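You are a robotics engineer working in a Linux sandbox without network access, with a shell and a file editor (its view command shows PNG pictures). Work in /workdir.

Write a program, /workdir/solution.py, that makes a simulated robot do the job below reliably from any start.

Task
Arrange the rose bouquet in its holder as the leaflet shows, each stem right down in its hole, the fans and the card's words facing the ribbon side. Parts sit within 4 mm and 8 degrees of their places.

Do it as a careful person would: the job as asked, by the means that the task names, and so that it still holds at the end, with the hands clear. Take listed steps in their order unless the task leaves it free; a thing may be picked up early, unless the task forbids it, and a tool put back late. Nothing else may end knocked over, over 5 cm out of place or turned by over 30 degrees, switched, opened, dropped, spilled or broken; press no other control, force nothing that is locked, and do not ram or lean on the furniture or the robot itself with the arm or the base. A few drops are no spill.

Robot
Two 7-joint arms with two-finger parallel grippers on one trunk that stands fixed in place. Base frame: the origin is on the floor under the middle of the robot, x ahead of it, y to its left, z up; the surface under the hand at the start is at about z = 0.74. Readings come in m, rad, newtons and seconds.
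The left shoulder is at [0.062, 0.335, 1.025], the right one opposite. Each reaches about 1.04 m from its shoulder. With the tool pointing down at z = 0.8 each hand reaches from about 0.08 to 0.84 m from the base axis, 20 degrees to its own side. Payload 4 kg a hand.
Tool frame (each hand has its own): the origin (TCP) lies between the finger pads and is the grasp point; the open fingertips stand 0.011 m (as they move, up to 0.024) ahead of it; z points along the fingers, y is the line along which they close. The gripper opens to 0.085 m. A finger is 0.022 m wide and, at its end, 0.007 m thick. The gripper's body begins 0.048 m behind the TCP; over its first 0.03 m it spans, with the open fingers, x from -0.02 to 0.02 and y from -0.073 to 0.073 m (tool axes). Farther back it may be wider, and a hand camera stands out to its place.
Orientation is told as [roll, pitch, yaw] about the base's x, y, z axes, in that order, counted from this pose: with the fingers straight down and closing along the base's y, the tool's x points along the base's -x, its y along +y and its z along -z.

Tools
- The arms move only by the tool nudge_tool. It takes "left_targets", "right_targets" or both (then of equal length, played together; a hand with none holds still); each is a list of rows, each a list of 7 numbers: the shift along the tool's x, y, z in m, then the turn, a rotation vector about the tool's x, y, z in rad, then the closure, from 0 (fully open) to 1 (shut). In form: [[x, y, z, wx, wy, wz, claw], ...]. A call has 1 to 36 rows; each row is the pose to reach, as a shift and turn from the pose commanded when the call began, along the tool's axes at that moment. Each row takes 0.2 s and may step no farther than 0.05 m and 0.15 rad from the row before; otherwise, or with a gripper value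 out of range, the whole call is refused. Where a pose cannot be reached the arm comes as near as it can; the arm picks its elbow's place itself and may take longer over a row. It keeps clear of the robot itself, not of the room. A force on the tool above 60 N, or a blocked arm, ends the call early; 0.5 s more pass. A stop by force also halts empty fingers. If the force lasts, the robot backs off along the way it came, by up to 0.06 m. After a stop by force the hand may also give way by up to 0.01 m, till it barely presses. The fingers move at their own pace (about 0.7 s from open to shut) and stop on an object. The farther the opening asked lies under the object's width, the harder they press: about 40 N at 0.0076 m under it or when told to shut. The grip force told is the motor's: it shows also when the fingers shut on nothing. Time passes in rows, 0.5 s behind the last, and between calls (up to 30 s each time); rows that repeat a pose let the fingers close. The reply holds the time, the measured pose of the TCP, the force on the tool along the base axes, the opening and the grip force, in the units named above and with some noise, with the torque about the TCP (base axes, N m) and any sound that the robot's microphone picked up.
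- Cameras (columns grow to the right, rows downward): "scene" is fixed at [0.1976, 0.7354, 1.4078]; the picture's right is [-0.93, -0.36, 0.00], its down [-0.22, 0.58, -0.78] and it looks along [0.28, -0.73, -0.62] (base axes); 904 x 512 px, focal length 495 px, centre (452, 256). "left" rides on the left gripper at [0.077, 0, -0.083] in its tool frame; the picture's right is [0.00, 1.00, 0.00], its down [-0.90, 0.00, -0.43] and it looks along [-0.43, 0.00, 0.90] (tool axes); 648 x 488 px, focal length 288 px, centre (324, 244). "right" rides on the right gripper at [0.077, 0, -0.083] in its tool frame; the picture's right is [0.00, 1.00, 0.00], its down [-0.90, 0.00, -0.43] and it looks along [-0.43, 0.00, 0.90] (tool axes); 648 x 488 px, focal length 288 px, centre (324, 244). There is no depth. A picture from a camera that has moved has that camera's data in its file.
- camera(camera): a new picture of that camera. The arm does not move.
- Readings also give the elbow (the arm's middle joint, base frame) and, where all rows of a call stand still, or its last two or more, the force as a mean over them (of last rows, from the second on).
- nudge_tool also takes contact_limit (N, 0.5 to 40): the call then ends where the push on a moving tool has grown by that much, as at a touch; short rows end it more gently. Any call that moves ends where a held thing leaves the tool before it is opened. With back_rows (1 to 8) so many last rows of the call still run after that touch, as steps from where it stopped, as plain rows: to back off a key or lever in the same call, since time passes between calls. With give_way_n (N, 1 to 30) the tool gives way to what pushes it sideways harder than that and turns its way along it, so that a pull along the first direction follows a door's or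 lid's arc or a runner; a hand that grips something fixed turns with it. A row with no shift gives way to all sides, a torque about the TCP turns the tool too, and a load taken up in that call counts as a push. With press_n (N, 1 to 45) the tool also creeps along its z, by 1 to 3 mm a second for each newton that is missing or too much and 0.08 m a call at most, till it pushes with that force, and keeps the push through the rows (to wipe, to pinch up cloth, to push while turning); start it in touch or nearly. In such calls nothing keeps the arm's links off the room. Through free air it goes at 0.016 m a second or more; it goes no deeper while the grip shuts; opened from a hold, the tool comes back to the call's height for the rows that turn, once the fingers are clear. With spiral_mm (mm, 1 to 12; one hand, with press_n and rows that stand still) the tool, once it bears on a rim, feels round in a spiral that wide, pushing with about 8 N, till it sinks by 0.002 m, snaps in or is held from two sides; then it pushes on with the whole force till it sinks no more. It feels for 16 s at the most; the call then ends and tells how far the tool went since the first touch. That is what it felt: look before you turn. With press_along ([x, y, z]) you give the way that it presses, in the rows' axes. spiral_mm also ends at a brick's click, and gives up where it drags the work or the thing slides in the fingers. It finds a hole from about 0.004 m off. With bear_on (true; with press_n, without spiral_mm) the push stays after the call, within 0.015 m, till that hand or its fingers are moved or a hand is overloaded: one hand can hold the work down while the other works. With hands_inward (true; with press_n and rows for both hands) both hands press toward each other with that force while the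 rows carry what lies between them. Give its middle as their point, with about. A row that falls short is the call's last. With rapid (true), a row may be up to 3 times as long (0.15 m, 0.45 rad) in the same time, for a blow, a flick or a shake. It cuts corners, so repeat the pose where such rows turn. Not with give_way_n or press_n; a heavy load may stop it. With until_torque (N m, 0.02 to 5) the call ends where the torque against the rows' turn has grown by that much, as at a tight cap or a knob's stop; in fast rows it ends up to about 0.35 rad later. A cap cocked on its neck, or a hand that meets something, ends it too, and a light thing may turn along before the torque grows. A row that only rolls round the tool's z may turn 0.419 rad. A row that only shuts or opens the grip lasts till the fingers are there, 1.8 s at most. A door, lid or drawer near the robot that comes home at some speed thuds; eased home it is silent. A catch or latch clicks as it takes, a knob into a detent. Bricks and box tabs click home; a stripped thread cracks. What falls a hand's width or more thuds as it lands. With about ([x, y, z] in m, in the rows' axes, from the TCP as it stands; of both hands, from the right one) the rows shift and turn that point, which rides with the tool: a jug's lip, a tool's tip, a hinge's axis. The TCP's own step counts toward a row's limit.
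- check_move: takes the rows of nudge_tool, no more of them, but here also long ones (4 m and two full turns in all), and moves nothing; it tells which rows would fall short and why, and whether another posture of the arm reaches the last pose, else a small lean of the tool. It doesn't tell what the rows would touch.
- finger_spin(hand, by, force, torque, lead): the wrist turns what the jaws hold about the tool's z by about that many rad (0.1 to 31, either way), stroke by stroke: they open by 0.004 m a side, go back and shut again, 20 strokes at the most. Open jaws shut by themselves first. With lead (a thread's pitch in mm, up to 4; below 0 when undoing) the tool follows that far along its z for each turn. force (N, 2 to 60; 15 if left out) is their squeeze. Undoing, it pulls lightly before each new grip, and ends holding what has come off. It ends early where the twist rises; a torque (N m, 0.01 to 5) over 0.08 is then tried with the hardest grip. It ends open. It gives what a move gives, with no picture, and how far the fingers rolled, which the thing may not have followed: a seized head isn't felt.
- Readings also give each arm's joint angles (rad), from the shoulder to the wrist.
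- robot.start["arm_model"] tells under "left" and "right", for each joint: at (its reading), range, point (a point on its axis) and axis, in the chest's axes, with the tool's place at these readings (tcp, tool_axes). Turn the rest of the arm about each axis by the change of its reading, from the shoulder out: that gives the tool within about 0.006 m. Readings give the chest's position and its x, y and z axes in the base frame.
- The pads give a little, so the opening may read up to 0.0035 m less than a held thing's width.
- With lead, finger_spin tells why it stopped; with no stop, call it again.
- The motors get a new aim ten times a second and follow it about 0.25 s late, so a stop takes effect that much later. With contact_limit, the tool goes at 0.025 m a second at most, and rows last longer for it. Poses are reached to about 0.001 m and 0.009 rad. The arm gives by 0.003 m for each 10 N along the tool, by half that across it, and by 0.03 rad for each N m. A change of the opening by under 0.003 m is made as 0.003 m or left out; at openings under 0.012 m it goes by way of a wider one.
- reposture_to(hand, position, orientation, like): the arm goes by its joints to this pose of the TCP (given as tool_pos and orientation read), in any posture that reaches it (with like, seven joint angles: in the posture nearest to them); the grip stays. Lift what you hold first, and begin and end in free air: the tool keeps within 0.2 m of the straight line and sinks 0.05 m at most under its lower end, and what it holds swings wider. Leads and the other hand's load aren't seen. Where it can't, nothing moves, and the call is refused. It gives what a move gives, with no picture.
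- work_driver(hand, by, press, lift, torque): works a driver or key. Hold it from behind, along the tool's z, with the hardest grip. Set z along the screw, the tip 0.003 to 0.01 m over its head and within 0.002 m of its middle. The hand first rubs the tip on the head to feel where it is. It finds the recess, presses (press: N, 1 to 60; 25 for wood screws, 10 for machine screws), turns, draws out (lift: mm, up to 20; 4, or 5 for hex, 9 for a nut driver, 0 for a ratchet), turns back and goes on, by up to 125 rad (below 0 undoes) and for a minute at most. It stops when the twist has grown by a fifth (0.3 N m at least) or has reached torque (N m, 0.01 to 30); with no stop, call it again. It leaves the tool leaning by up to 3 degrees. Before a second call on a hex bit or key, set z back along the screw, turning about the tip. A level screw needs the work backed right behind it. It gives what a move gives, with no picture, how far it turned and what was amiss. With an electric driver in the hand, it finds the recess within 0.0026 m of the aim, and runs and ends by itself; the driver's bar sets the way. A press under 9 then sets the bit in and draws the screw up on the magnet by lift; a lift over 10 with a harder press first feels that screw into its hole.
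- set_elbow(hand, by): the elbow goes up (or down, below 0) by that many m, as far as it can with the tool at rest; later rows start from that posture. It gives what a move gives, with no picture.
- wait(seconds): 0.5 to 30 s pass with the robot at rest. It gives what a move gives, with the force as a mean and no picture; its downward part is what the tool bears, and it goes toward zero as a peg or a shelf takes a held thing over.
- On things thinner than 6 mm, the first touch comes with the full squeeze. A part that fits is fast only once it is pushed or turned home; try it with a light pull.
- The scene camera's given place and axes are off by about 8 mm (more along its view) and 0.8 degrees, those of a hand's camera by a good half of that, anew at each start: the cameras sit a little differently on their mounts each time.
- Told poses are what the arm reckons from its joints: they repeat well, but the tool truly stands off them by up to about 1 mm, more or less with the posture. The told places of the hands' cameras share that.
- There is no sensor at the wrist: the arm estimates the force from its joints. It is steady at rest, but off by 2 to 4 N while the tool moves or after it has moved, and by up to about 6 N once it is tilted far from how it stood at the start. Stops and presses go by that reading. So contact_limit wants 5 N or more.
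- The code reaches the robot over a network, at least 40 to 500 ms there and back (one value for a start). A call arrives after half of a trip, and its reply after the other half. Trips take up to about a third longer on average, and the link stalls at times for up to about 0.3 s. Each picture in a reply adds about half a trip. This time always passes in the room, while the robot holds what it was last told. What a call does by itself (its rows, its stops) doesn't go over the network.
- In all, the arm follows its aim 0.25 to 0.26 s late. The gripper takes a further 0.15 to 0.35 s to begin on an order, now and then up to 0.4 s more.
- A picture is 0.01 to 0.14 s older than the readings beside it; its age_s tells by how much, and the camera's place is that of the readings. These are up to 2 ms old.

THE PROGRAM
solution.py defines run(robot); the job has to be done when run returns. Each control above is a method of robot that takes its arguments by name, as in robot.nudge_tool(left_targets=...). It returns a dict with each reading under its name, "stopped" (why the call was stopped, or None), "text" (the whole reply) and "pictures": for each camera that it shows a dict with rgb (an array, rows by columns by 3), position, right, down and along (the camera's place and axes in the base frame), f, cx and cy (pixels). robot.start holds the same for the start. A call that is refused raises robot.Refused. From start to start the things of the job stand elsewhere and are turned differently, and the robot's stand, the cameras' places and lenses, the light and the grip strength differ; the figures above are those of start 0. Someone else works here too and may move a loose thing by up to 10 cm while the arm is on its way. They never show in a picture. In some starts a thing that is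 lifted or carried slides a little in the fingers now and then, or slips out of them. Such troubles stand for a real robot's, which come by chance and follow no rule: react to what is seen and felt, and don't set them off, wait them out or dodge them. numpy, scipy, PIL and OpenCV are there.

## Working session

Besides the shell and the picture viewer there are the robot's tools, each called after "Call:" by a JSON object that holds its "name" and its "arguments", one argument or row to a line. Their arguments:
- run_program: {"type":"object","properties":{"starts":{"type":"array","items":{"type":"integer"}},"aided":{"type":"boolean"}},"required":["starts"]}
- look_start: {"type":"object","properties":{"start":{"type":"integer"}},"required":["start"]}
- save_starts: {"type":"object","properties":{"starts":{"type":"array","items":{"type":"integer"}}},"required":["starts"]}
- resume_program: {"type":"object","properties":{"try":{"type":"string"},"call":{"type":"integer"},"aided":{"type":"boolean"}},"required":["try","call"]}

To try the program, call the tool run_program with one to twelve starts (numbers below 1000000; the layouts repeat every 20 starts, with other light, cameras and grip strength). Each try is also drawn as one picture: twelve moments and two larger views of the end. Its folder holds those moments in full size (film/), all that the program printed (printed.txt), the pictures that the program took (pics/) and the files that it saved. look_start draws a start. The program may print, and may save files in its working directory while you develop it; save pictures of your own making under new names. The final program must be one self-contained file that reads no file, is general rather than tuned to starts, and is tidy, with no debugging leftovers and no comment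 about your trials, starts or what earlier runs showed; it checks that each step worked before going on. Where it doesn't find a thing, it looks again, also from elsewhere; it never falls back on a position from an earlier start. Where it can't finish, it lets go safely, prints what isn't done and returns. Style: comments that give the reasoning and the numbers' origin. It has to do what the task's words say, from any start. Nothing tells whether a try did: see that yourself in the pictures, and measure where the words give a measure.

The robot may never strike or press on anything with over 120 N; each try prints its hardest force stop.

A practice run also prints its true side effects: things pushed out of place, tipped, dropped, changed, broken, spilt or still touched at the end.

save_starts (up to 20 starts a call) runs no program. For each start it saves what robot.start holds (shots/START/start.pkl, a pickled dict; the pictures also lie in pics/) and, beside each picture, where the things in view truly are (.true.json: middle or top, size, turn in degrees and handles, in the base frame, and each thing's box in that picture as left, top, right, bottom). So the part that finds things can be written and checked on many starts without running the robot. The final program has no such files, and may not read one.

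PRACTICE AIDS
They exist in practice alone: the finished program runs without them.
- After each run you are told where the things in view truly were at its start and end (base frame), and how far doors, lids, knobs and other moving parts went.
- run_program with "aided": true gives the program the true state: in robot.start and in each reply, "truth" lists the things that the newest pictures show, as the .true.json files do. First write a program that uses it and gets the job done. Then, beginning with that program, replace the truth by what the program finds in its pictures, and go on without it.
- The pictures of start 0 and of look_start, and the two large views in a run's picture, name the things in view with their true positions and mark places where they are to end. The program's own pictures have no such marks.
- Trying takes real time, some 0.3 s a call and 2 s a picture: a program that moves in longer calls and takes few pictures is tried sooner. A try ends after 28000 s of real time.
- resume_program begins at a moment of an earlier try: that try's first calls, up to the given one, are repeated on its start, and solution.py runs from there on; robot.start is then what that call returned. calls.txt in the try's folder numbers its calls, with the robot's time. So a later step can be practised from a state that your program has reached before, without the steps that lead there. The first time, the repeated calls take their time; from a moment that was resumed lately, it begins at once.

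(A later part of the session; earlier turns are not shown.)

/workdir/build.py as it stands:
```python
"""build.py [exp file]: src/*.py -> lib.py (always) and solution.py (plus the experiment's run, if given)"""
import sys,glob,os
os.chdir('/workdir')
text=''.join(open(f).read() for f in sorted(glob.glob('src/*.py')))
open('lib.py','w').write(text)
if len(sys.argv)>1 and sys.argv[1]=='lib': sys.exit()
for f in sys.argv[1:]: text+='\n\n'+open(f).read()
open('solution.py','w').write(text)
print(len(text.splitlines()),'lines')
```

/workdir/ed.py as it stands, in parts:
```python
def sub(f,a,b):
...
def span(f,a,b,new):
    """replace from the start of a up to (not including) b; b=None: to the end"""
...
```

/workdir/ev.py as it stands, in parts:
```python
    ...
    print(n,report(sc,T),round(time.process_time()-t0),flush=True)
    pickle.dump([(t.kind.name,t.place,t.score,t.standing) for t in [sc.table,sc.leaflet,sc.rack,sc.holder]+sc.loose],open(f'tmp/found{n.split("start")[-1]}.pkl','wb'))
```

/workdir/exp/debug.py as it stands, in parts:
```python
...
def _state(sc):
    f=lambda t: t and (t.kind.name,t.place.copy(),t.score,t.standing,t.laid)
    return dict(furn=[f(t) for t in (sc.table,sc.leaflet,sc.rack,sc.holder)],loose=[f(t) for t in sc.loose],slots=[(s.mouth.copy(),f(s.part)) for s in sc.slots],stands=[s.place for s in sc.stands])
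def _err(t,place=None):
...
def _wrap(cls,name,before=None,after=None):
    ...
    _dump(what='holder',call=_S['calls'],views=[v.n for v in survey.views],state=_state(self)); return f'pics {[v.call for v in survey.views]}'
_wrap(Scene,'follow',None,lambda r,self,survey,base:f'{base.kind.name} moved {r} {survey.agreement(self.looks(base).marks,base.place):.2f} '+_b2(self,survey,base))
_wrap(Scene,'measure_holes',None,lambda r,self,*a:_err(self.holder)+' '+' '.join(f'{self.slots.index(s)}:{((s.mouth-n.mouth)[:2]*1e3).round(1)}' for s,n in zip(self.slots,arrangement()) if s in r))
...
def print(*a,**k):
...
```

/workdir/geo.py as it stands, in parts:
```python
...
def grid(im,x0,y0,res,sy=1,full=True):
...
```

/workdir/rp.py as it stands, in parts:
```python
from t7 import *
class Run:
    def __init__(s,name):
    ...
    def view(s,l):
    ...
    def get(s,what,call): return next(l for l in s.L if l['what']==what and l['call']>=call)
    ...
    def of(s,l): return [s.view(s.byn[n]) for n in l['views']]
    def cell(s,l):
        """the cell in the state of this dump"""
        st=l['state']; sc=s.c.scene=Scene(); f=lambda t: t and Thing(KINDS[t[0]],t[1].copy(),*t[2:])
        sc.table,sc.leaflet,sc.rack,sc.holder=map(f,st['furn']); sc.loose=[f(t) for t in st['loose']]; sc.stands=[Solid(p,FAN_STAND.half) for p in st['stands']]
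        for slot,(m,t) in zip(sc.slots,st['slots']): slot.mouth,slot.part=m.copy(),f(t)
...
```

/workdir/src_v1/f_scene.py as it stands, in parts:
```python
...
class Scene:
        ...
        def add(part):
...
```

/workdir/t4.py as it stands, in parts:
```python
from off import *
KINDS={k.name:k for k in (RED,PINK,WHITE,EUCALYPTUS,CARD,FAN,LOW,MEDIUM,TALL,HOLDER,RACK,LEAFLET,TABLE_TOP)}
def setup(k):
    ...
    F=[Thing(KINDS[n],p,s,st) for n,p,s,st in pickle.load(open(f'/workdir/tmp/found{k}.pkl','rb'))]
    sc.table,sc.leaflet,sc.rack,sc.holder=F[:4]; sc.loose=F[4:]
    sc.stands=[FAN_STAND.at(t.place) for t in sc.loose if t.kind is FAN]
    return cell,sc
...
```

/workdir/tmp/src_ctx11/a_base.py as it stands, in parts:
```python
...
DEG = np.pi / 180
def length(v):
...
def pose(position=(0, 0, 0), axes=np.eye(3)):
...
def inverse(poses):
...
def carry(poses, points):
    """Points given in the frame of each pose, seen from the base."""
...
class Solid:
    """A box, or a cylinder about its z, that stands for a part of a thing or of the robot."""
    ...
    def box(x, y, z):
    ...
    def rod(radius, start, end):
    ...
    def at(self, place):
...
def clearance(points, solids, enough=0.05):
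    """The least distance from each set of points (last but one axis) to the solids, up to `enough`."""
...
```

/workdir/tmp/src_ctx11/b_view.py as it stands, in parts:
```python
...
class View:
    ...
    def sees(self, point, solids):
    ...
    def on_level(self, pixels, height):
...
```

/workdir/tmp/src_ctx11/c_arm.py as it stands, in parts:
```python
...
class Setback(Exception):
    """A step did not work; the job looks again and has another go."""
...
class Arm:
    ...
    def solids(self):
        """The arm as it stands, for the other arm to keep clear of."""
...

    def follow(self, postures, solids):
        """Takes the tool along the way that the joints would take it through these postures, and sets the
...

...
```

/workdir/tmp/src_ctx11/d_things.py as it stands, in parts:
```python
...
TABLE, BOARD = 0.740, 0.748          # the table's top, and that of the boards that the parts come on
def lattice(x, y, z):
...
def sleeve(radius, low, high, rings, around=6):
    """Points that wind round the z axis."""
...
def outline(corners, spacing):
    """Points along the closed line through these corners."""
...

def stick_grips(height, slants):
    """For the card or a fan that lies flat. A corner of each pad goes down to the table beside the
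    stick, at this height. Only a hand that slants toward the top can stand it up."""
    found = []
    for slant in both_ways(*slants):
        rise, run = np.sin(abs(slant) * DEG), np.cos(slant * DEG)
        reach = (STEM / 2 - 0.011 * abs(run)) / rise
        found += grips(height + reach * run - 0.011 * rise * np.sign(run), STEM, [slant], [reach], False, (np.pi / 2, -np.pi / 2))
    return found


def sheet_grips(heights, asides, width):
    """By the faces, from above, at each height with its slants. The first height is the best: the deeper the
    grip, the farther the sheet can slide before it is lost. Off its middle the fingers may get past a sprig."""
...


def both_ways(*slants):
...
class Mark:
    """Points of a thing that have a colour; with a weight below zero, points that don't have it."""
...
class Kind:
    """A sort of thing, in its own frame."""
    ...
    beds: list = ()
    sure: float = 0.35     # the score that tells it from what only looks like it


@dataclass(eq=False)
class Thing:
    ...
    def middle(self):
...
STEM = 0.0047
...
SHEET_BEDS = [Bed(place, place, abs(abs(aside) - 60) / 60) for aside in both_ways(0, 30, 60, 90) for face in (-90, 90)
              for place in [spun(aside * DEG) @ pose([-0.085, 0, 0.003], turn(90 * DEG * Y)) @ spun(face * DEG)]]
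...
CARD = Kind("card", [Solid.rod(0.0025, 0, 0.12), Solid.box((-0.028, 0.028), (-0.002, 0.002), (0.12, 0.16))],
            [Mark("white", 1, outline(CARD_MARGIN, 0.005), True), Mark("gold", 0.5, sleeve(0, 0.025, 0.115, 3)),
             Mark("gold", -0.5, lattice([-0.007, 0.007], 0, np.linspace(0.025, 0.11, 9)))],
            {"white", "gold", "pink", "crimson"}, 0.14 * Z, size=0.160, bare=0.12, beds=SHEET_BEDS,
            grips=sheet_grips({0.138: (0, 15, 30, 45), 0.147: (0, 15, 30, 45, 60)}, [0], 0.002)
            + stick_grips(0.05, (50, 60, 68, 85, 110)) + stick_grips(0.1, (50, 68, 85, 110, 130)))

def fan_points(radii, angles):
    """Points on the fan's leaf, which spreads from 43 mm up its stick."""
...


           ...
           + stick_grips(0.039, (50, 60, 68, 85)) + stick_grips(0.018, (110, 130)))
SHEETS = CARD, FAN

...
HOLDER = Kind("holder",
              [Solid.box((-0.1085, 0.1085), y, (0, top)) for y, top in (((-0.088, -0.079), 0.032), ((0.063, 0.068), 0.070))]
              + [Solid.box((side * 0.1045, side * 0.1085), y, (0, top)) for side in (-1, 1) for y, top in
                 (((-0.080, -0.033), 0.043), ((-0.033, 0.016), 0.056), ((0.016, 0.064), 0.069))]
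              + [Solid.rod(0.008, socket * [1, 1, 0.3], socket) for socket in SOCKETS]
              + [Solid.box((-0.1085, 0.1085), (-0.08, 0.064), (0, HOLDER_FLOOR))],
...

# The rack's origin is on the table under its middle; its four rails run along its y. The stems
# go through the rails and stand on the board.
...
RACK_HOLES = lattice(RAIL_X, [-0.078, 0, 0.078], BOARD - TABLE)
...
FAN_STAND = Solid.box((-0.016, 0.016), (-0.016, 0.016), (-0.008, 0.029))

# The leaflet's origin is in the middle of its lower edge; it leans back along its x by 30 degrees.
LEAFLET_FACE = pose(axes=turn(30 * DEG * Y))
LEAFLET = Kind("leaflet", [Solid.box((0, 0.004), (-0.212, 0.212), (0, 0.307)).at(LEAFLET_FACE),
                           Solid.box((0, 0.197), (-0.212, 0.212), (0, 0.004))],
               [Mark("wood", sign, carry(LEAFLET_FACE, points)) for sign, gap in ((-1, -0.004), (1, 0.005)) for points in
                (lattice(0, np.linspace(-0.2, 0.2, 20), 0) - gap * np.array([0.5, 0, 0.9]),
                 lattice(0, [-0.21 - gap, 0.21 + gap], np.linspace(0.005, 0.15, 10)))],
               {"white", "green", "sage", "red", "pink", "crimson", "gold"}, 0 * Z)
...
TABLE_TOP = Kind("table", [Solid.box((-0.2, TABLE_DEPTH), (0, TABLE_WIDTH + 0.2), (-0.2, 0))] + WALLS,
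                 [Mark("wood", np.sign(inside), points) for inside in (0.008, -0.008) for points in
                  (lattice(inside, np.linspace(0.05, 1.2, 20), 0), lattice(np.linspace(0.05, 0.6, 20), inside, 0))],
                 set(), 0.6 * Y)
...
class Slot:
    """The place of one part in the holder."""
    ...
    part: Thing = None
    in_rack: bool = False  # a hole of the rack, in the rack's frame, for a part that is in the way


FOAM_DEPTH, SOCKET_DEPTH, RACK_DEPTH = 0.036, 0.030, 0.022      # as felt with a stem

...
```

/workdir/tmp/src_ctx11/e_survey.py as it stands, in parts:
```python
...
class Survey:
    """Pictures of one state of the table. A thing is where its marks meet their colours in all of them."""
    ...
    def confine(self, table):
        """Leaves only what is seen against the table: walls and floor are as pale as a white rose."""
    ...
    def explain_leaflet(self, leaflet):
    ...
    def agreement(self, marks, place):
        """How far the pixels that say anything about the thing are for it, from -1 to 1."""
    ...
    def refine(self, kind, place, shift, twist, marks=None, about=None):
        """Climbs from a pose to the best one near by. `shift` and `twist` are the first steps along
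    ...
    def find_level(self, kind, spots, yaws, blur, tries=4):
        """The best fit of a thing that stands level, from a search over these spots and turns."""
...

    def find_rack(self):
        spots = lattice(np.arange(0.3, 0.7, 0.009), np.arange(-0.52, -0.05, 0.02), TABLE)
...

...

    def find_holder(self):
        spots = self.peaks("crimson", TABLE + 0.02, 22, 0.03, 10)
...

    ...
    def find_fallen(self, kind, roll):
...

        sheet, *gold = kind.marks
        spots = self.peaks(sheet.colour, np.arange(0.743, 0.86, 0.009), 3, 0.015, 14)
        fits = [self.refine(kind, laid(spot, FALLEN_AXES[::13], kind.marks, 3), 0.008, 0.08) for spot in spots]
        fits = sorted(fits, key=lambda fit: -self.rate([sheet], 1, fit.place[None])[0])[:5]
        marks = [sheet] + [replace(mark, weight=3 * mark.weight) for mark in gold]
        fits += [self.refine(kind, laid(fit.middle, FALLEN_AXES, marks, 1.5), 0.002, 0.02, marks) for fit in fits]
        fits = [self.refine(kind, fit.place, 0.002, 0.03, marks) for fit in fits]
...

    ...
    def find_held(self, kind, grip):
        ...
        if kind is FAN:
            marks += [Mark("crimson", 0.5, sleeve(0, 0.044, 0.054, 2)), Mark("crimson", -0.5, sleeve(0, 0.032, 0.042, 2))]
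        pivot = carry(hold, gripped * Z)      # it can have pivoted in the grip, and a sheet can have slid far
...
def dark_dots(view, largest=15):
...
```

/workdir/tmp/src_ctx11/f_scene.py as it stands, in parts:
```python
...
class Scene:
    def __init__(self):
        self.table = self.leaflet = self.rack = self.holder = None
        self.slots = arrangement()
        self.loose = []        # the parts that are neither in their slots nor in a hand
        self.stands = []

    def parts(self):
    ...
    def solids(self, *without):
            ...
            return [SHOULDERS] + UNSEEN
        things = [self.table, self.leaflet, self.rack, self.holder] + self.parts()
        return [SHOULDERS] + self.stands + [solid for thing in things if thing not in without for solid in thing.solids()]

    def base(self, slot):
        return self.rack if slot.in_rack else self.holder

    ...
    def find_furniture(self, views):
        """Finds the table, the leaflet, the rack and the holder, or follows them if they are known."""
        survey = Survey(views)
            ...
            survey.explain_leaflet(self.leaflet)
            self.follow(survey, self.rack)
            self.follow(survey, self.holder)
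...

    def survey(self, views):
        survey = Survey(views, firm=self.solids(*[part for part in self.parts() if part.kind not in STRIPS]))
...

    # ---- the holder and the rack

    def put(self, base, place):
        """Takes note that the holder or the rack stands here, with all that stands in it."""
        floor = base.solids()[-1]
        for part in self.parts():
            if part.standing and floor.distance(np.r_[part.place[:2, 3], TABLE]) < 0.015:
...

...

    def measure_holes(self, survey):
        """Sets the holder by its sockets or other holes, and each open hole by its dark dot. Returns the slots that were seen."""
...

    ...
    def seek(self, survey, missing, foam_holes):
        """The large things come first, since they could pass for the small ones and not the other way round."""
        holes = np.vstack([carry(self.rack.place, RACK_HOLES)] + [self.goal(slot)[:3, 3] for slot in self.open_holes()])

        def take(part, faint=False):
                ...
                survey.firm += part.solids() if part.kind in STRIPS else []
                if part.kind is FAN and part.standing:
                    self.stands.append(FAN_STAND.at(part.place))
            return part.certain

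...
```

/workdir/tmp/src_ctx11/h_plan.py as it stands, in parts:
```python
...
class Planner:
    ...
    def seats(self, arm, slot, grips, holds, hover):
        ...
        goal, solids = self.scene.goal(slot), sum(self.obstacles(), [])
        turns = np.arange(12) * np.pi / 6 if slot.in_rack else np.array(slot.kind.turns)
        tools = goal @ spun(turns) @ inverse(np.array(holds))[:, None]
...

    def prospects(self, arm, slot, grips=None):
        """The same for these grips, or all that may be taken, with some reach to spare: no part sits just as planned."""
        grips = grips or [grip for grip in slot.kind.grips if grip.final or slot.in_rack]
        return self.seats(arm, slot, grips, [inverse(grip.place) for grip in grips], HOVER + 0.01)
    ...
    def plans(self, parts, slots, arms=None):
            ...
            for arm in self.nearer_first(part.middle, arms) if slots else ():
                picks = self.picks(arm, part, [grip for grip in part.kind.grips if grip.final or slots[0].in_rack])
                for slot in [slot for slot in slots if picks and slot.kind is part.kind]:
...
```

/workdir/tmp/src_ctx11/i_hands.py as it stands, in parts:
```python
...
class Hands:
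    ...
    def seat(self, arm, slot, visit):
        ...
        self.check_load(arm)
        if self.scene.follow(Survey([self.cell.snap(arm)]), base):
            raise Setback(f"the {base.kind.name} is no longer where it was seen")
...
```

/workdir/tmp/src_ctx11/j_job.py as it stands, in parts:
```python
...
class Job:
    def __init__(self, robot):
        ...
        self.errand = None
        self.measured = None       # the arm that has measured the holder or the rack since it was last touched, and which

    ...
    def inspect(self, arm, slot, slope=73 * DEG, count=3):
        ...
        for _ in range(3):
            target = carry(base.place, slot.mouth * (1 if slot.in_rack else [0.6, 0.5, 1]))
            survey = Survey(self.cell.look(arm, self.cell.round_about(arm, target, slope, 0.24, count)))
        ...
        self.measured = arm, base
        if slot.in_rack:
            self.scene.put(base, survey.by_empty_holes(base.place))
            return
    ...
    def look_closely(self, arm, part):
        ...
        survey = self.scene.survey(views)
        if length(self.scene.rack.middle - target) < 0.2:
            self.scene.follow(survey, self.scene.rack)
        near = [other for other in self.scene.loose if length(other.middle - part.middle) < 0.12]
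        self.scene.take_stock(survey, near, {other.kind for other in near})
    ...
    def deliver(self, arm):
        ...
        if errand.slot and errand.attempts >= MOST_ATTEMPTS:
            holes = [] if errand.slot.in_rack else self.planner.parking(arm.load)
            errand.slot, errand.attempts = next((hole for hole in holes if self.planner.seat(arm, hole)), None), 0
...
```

```bash
cd /workdir && cat > tmp/e1.py <<'E'
import sys; sys.path.insert(0,'/workdir')
from ed import *
span('d','def stick_grips','def sheet_grips','''def stick_grips(height, slants):
    """For the card or a fan that has fallen. A corner of each pad goes down beside the stick at this height,
    as far past it as the ground allows. Only a hand that slants toward the top can stand it up."""
    found = []
    for slant in both_ways(*slants):
        rise, run = np.sin(abs(slant) * DEG), np.cos(slant * DEG)
        for rank, past in enumerate((0.007, 0.005, 0.003)):
            reach = (past - 0.011 * abs(run)) / rise
            found += grips(height + reach * run - 0.011 * rise * np.sign(run), STEM, [slant], [reach], False, (np.pi / 2, -np.pi / 2), 0.6 * rank)
    return found


''')
span('d','def fan_points','SHEETS = CARD','''def fan_points(radii, angles, out=0.0):
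    """Points on the fan's leaf, which spreads from 45 mm up its stick; each is shifted so far outward."""
    radii, angles = (grid.ravel() for grid in np.meshgrid(radii, np.multiply(angles, DEG)))
    return np.column_stack([radii * np.sin(angles) + out * np.sign(angles), 0 * radii, 0.045 + radii * np.cos(angles)])


# Its pale stick is hard to tell from the table, so the edges of the leaf have to show where that is.
FAN = Kind("fan", [Solid.rod(0.0025, 0, 0.05)] + [Solid.box((-half, half), (-0.004, 0.004), z) for half, z in
                                                  ((0.018, (0.045, 0.085)), (0.038, (0.085, 0.13)), (0.062, (0.13, 0.195)))],
           [Mark("crimson", 1, fan_points(np.linspace(0.015, 0.13, 8), [-20, -10, 0, 10, 20]), True),
            Mark("gold", 0.7, fan_points([0.145], np.linspace(-22, 22, 15)), True)]
           + [Mark("crimson", -0.7 * side, fan_points(np.linspace(0.003, 0.13, 10), [-24, 24], 0.002 * side), True) for side in (-1, 1)]
           + [Mark("crimson", 0.15 * side, sleeve(0, 0.045 + 0.002 * side, 0.045 + 0.008 * side, 1, 3)) for side in (-1, 1)],
           {"crimson", "gold", "red", "pink"}, 0.13 * Z, size=0.195, bare=0.045, sure=0.6, beds=SHEET_BEDS,
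           grips=sheet_grips({0.149: (0, 15), 0.161: (0, 15, 30), 0.174: (0, 15, 30, 45)}, both_ways(0, 0.015), 0.004)
           + stick_grips(0.041, (50, 60, 68, 85)) + stick_grips(0.018, (110, 130)))
''')
sub('d','''    sure: float = 0.35     # the score that tells it from what only looks like it
''','''    sure: float = 0.35     # the score that tells it from what only looks like it
    mouths: list = ()      # of a board: the holes in which a part can be stood
''')
span('d',"# The rack's origin",'# The leaflet\'s origin','''def board(name, blocks, mouths, marks):
    """One of the two loose, dark boards that the parts come on. Its origin is on the table under its middle.
    A stem goes through one of its blocks and stands on the board itself."""
    top = BOARD - TABLE
    rims = [Mark("pine", np.sign(out), outline(lattice([-0.15 - out, 0.15 + out], [-0.12 - out, 0.12 + out], top)[[0, 1, 3, 2]], 0.03))
            for out in (-0.004, 0.007)]
    return Kind(name, blocks + [Solid.box((-0.15, 0.15), (-0.12, 0.12), (0, top))], marks + rims, set(), 0 * Z, mouths=mouths)


RAIL_X = np.array([-0.11625, -0.03875, 0.03875, 0.11625])
RACK = board("rack", [Solid.box((x - 0.012, x + 0.012), (-0.09, 0.09), (0, 0.030)) for x in RAIL_X], lattice(RAIL_X, [-0.078, 0, 0.078], 0.030),
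             [Mark("pine", 1.5, lattice(np.add.outer(RAIL_X, [-0.009, 0.009]).ravel(), np.linspace(-0.087, 0.087, 9), 0.030)),
              Mark("pine", -1.5, lattice(np.linspace(-0.0775, 0.0775, 3), np.linspace(-0.1, 0.1, 7), 0.008)),
              Mark("pine", 0.5, lattice(RAIL_X, [-0.086, 0.086], 0.030)), Mark("pine", -0.5, lattice(RAIL_X, [-0.098, 0.098], 0.030))])

# The other board bears the foam strips, and a stand for each fan.
STANDS = np.array([[0.095, 0.053, 0.037], [0.132, -0.052, 0.037]])
TRAY = board("fans' stand", [Solid.box((x - 0.013, x + 0.013), (y - 0.013, y + 0.013), (0, top)) for x, y, top in STANDS], STANDS,
             [Mark("pine", 0.3, np.vstack([sleeve(0.008, 0, 0, 1) + mouth for mouth in STANDS]))])

''')
sub('d','''    in_rack: bool = False  # a hole of the rack, in the rack's frame, for a part that is in the way
''','''    board: Thing = None    # for a hole that only stands a part up for a while: the board that it is in, whose frame then counts
''')
sub('d','FOAM_DEPTH, SOCKET_DEPTH, RACK_DEPTH = 0.036, 0.030, 0.022 ','FOAM_DEPTH, SOCKET_DEPTH = 0.036, 0.035 ')
span('e','    def find_rack','    def find_holder','''    def find_board(self, kind, side):
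        """One of the boards, which lies on this side of the robot."""
        spots = lattice(np.arange(0.3, 0.7, 0.009), side * np.arange(0.05, 0.54, 0.012), TABLE)
        board = self.find_level(kind, spots, np.arange(-24, 25, 4) * DEG, 3)
        return replace(board, place=self.by_empty_holes(board))

    def by_empty_holes(self, board):
        """A board's pose, shifted so that its holes meet the dark dots on the level of their mouths."""
        spots = np.vstack([view.on_level(dark_dots(view), TABLE + board.kind.mouths[0, 2]) for view in self.views])
        offsets = ((carry(inverse(board.place), spots)[:, None] - board.kind.mouths) * [1, 1, 0]).reshape(-1, 3)
        offsets = offsets[length(offsets) < 0.007]
        alike = max(length(offsets[:, None] - offsets) < 0.002, key=sum, default=[])
        return board.place @ pose(offsets[alike].mean(0)) if sum(alike) >= 3 else board.place

''')
sub('e','''        sheet, *gold = kind.marks
''','''        sheet, gold = kind.marks[0], [mark for mark in kind.marks if mark.colour == "gold"]
''')
sub('e','''        marks = [sheet] + [replace(mark, weight=3 * mark.weight) for mark in gold]
''','''        marks = [replace(mark, weight=3 * mark.weight) if mark in gold else mark for mark in kind.marks]
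''')
sub('e','''marks += [Mark("crimson", 0.5, sleeve(0, 0.044, 0.054, 2)), Mark("crimson", -0.5, sleeve(0, 0.032, 0.042, 2))]''','''marks += [Mark("crimson", 0.5, sleeve(0, 0.046, 0.056, 2)), Mark("crimson", -0.5, sleeve(0, 0.034, 0.044, 2))]''')
sub('f','''        self.table = self.leaflet = self.rack = self.holder = None
''','''        self.table = self.leaflet = self.holder = None
        self.boards = []
''')
sub('f','''        self.stands = []
''','')
sub('f','''self.rack, self.holder] + self.parts()
        return [SHOULDERS] + self.stands + [''','''self.holder] + self.boards + self.parts()
        return [SHOULDERS] + [''')
sub('f','return self.rack if slot.in_rack else self.holder','return slot.board or self.holder')
sub('f','the rack and the holder, or follows','the holder and the boards, or follows')
span('f','            self.follow(survey, self.rack)','    def survey(self','''            for base in [self.holder] + self.boards:
                self.follow(survey, base)
            return
        survey.explain_leaflet(leaflet)
        found = table, leaflet, survey.find_holder(), survey.find_board(RACK, -1), survey.find_board(TRAY, 1)
        for kind, thing in zip((TABLE_TOP, LEAFLET, HOLDER, RACK, TRAY), found):
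            if not thing or thing.score < 0.2:
                raise Setback(f"the {kind.name} is not to be seen")
        self.table, self.leaflet, self.holder, *self.boards = found

''')
sub('f','# ---- the holder and the rack','# ---- the holder and the boards')
sub('f','''the holder or the rack stands here, with all that stands in it."""
        floor = base.solids()[-1]
        for part in self.parts():''','''the holder or a board is here, with all that stands in it."""
        floor = base.solids()[-1]
        for part in self.parts() if base is self.holder else self.loose:''')
span('f','    def follow(self','    def measure_holes','''    def moved(self, survey, base):
        """The pose in which the holder or a board fits the pictures much better than in its known one, or None."""
        if not any(view.sees(base.middle, []) for view in survey.views):
            return None
        looks, place = self.looks(base), base.place
        steps, yaw = np.arange(-0.12, 0.125, 0.012), np.arctan2(place[1, 0], place[0, 0])
        here = survey.refine(looks, place, [0.002, 0.002, 0], [0, 0, 0.01])
        if here.score > 0.25 and length(here.middle - base.middle) < 0.005:
            return None
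        found = survey.find_level(looks, place[:3, 3] + lattice(steps, steps, 0), yaw + np.arange(-42, 43, 6) * DEG, 4)
        corners = lattice([-0.1, 0.1], [-0.07, 0.07], 0)
        better = found.score > max(0.25 if base is self.holder else 0.4, survey.agreement(looks.marks, place) + 0.15)
        return found.place if better and length(carry(found.place, corners) - carry(place, corners)).max() > 0.005 else None

    def follow(self, survey, base):
        """Takes note if the holder or a board has moved, and returns whether it has."""
        place = self.moved(survey, base)
        if place is not None:
            self.put(base, place)
        return place is not None

    def board_holes(self, kind=None):
        """The holes of the boards, as slots for a part of this kind."""
        return [Slot(0, f"part in the {board.kind.name}", kind, mouth, mouth[2] - (BOARD - TABLE), board=board)
                for board in self.boards for mouth in board.kind.mouths]

    def parking(self, kind):
        """Those of them that have nothing near them."""
        others, above = [solid for other in self.loose for solid in other.solids()], np.outer([0.03, 0.06, 0.1], Z)
        return [hole for hole in self.board_holes(kind) if clearance(carry(self.goal(hole), above)[None], others)[0] > 0.03]

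''')
sub('f','''holes = np.vstack([carry(self.rack.place, RACK_HOLES)] + [self.goal(slot)[:3, 3] for slot in self.open_holes()])''','''holes = np.array([self.goal(slot)[:3, 3] for slot in self.board_holes() + self.open_holes()])''')
sub('f','''                if part.kind is FAN and part.standing:
                    self.stands.append(FAN_STAND.at(part.place))
''','')
sub('h','if slot.in_rack else np.array','if slot.board else np.array')
sub('h','grip.final or slot.in_rack]','grip.final or slot.board]')
sub('h','grip.final or slots[0].in_rack]','grip.final or slots[0].board]')
sub('j','(1 if slot.in_rack else','(1 if slot.board else')
sub('j','''        if slot.in_rack:
            self.scene.put(base, survey.by_empty_holes(base.place))''','''        if slot.board:
            self.scene.put(base, survey.by_empty_holes(base))''')
sub('j','''        if length(self.scene.rack.middle - target) < 0.2:
            self.scene.follow(survey, self.scene.rack)
''','''        for board in self.scene.boards:
            self.scene.follow(survey, board)
''')
sub('j','errand.slot.in_rack','errand.slot.board')
sub('j','the holder or the rack since','the holder or a board since')
sub('i','''        if self.scene.follow(Survey([self.cell.snap(arm)]), base):''','''        if self.scene.moved(Survey([self.cell.snap(arm)]), base) is not None:''')
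# helpers
sub('exp/debug.py',"furn=[f(t) for t in (sc.table,sc.leaflet,sc.rack,sc.holder)]","furn=[f(t) for t in (sc.table,sc.leaflet,sc.boards[0],sc.holder,sc.boards[1])]")
sub('exp/debug.py',",stands=[s.place for s in sc.stands])",")")
sub('exp/debug.py',"""_wrap(Scene,'follow',None,lambda r,self,survey,base:f'{base.kind.name} moved {r} {survey.agreement(self.looks(base).marks,base.place):.2f} '""","""_wrap(Scene,'moved',None,lambda r,self,survey,base:f'{base.kind.name} moved {r is not None} {survey.agreement(self.looks(base).marks,base.place):.2f} '+('' if r is None else f'{survey.agreement(self.looks(base).marks,r):.2f} {(r-base.place)[:2,3]*1e3} ')""")
sub('rp.py',"""sc.table,sc.leaflet,sc.rack,sc.holder=map(f,st['furn']); sc.loose=[f(t) for t in st['loose']]; sc.stands=[Solid(p,FAN_STAND.half) for p in st['stands']]""","""sc.table,sc.leaflet,rack,sc.holder,*tray=map(f,st['furn']); sc.loose=[f(t) for t in st['loose']]; sc.boards=[rack]+(tray or [tray_of(s)])""")
sub('rp.py',"class Run:","""def tray_of(r):
    if not hasattr(r,'tray'): r.tray=Survey(r.of(r.get('stock',0))).find_board(TRAY,1)
    return replace(r.tray)
class Run:""")
sub('ev.py',"[sc.table,sc.leaflet,sc.rack,sc.holder]+sc.loose","[sc.table,sc.leaflet,sc.boards[0],sc.holder,sc.boards[1]]+sc.loose")
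sub('t4.py',"HOLDER,RACK,","HOLDER,RACK,TRAY,")
sub('t4.py',"""sc.table,sc.leaflet,sc.rack,sc.holder=F[:4]; sc.loose=F[4:]
    sc.stands=[FAN_STAND.at(t.place) for t in sc.loose if t.kind is FAN]""","""sc.table,sc.leaflet,rack,sc.holder,tray=F[:5]; sc.loose=F[5:]; sc.boards=[rack,tray]""")
E
python3 tmp/e1.py && python3 build.py lib && cat > tmp/b2.py <<'E'
import sys; sys.path.insert(0,'/workdir')
from crop import *
for n in sys.argv[1:]:
    r=Run(n); l=r.get('stock',0); V=r.of(l); s=Survey(V); t0=time.process_time(); old=l['state']['furn'][2][1]
    s.confine(Thing(TABLE_TOP,l['state']['furn'][0][1])); s.explain_leaflet(Thing(LEAFLET,l['state']['furn'][1][1]))
    rack=s.find_board(RACK,-1); tray=s.find_board(TRAY,1); t1=time.process_time()-t0
    l=r.get('choose',0); fans=[carry(inverse(tray.place),t[1][:3,3])[:2]*1e3 for t in l['state']['loose'] if t[0]=='fan']
    print(n[-8:],f'{t1:.1f}s rack {rack.score:.2f}',((rack.place-old)[:2,3]*1e3).round(1),f'tray {tray.score:.2f}',tray.place[:2,3].round(3),round(np.arctan2(tray.place[1,0],tray.place[0,0])/DEG,1),np.round(sorted(fans,key=lambda p:p[0])).tolist(),flush=True)
E
(python3 tmp/b2.py $(ls runs | grep "^02[34]_") > tmp/o1.txt 2>&1 &  python3 tmp/b2.py $(ls runs | grep "^02[56]_") > tmp/o2.txt 2>&1; wait); cat tmp/o1.txt tmp/o2.txt
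```

```text
start110 2.5s rack 0.75 [ 0. -0.] tray 0.74 [0.452 0.281] -3.7 [[97.0, 55.0], [137.0, -51.0]]
start111 2.5s rack 0.76 [ 0.  -0.1] tray 0.76 [0.408 0.436] -11.7 [[94.0, 52.0], [134.0, -52.0]]
start112 2.6s rack 0.70 [ 0.1 -0.1] tray 0.77 [0.511 0.398] -0.0 [[96.0, 51.0], [135.0, -50.0]]
start113 2.7s rack 0.76 [0. 0.] tray 0.80 [0.464 0.325] -10.2 [[95.0, 54.0], [133.0, -51.0]]
start114 2.7s rack 0.75 [0.1 1.8] tray 0.81 [0.459 0.314] 0.3 [[94.0, 55.0], [132.0, -51.0]]
start115 2.6s rack 0.76 [-0.1 -0.4] tray 0.78 [0.531 0.36 ] -1.6 [[96.0, 55.0], [136.0, -47.0]]
start116 2.5s rack 0.78 [-0. -0.] tray 0.80 [0.501 0.26 ] -7.2 [[97.0, 55.0], [136.0, -50.0]]
start117 2.6s rack 0.73 [-0.   0.1] tray 0.76 [0.504 0.331] -1.4 [[95.0, 54.0], [135.0, -48.0]]
start118 2.6s rack 0.76 [0.4 2. ] tray 0.84 [0.409 0.202] 1.9 [[97.0, 57.0], [132.0, -52.0]]
start119 2.6s rack 0.78 [-0.  -0.3] tray 0.74 [0.511 0.299] -2.4 [[97.0, 57.0], [137.0, -47.0]]
start121 2.7s rack 0.73 [-0.5  1.5] tray 0.71 [0.502 0.222] -13.7 [[98.0, 54.0], [137.0, -49.0]]
start123 2.7s rack 0.75 [0.1 0.1] tray 0.72 [0.562 0.256] 2.6 [[102.0, 56.0], [144.0, -47.0]]
start124 2.5s rack 0.76 [-0.   0.1] tray 0.78 [0.424 0.219] -4.8 [[96.0, 55.0], [133.0, -51.0]]
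start125 2.5s rack 0.73 [-0.  0.] tray 0.80 [0.468 0.348] -5.9 [[97.0, 54.0], [136.0, -53.0]]
start126 2.6s rack 0.74 [0.1 0.2] tray 0.73 [0.522 0.203] -7.6 [[94.0, 51.0], [133.0, -51.0]]
start127 2.7s rack 0.78 [0.5 0.5] tray 0.77 [0.456 0.193] -2.2 [[97.0, 55.0], [136.0, -49.0]]
start128 2.6s rack 0.73 [-0. -0.] tray 0.76 [0.461 0.338] 0.4 [[97.0, 54.0], [137.0, -48.0]]
start129 2.6s rack 0.73 [0.5 0.1] tray 0.81 [0.472 0.393] 0.7 [[97.0, 57.0], [134.0, -47.0]]
start130 2.5s rack 0.76 [-0.  0.] tray 0.79 [0.453 0.28 ] -3.6 [[98.0, 54.0], [136.0, -52.0]]
start131 2.6s rack 0.78 [ 0. -0.] tray 0.75 [0.408 0.433] -11.3 [[94.0, 53.0], [133.0, -49.0]]
start132 2.7s rack 0.73 [0. 0.] tray 0.78 [0.509 0.397] -0.1 [[99.0, 52.0], [137.0, -50.0]]
start133 2.7s rack 0.76 [-0.  -0.2] tray 0.79 [0.464 0.321] -10.1 [[94.0, 57.0], [134.0, -46.0]]
start134 2.6s rack 0.72 [1.  1.1] tray 0.81 [0.458 0.313] 0.3 [[96.0, 57.0], [134.0, -49.0]]
start135 2.6s rack 0.73 [0.2 0.5] tray 0.74 [0.529 0.359] -1.2 [[98.0, 57.0], [138.0, -48.0]]
```

```bash
cd /workdir && wc -l src/*.py && ls exp runs | tail -60
```

```text
   156 src/a_base.py
   107 src/b_view.py
   309 src/c_arm.py
   356 src/d_things.py
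   560 src/e_survey.py
   258 src/f_scene.py
   116 src/g_cell.py
   322 src/h_plan.py
   143 src/i_hands.py
   193 src/j_job.py
  2520 total
014_start30
015_start25
015_start28
016_start28
016_start30
017_start28
018_start31
018_start33
018_start34
018_start40
018_start41
018_start44
019_start31
019_start33
019_start34
019_start40
019_start41
019_start44
020_start51
020_start53
020_start54
020_start62
020_start64
020_start71
021_start100
021_start101
021_start102
021_start103
021_start104
021_start105
022_start106
022_start107
022_start108
022_start109
022_start120
022_start122
023_start110
023_start111
023_start112
023_start113
023_start114
023_start115
024_start116
024_start117
024_start118
024_start119
024_start121
024_start123
025_start124
025_start125
025_start126
025_start127
025_start128
025_start129
026_start130
026_start131
026_start132
026_start133
026_start134
026_start135
```

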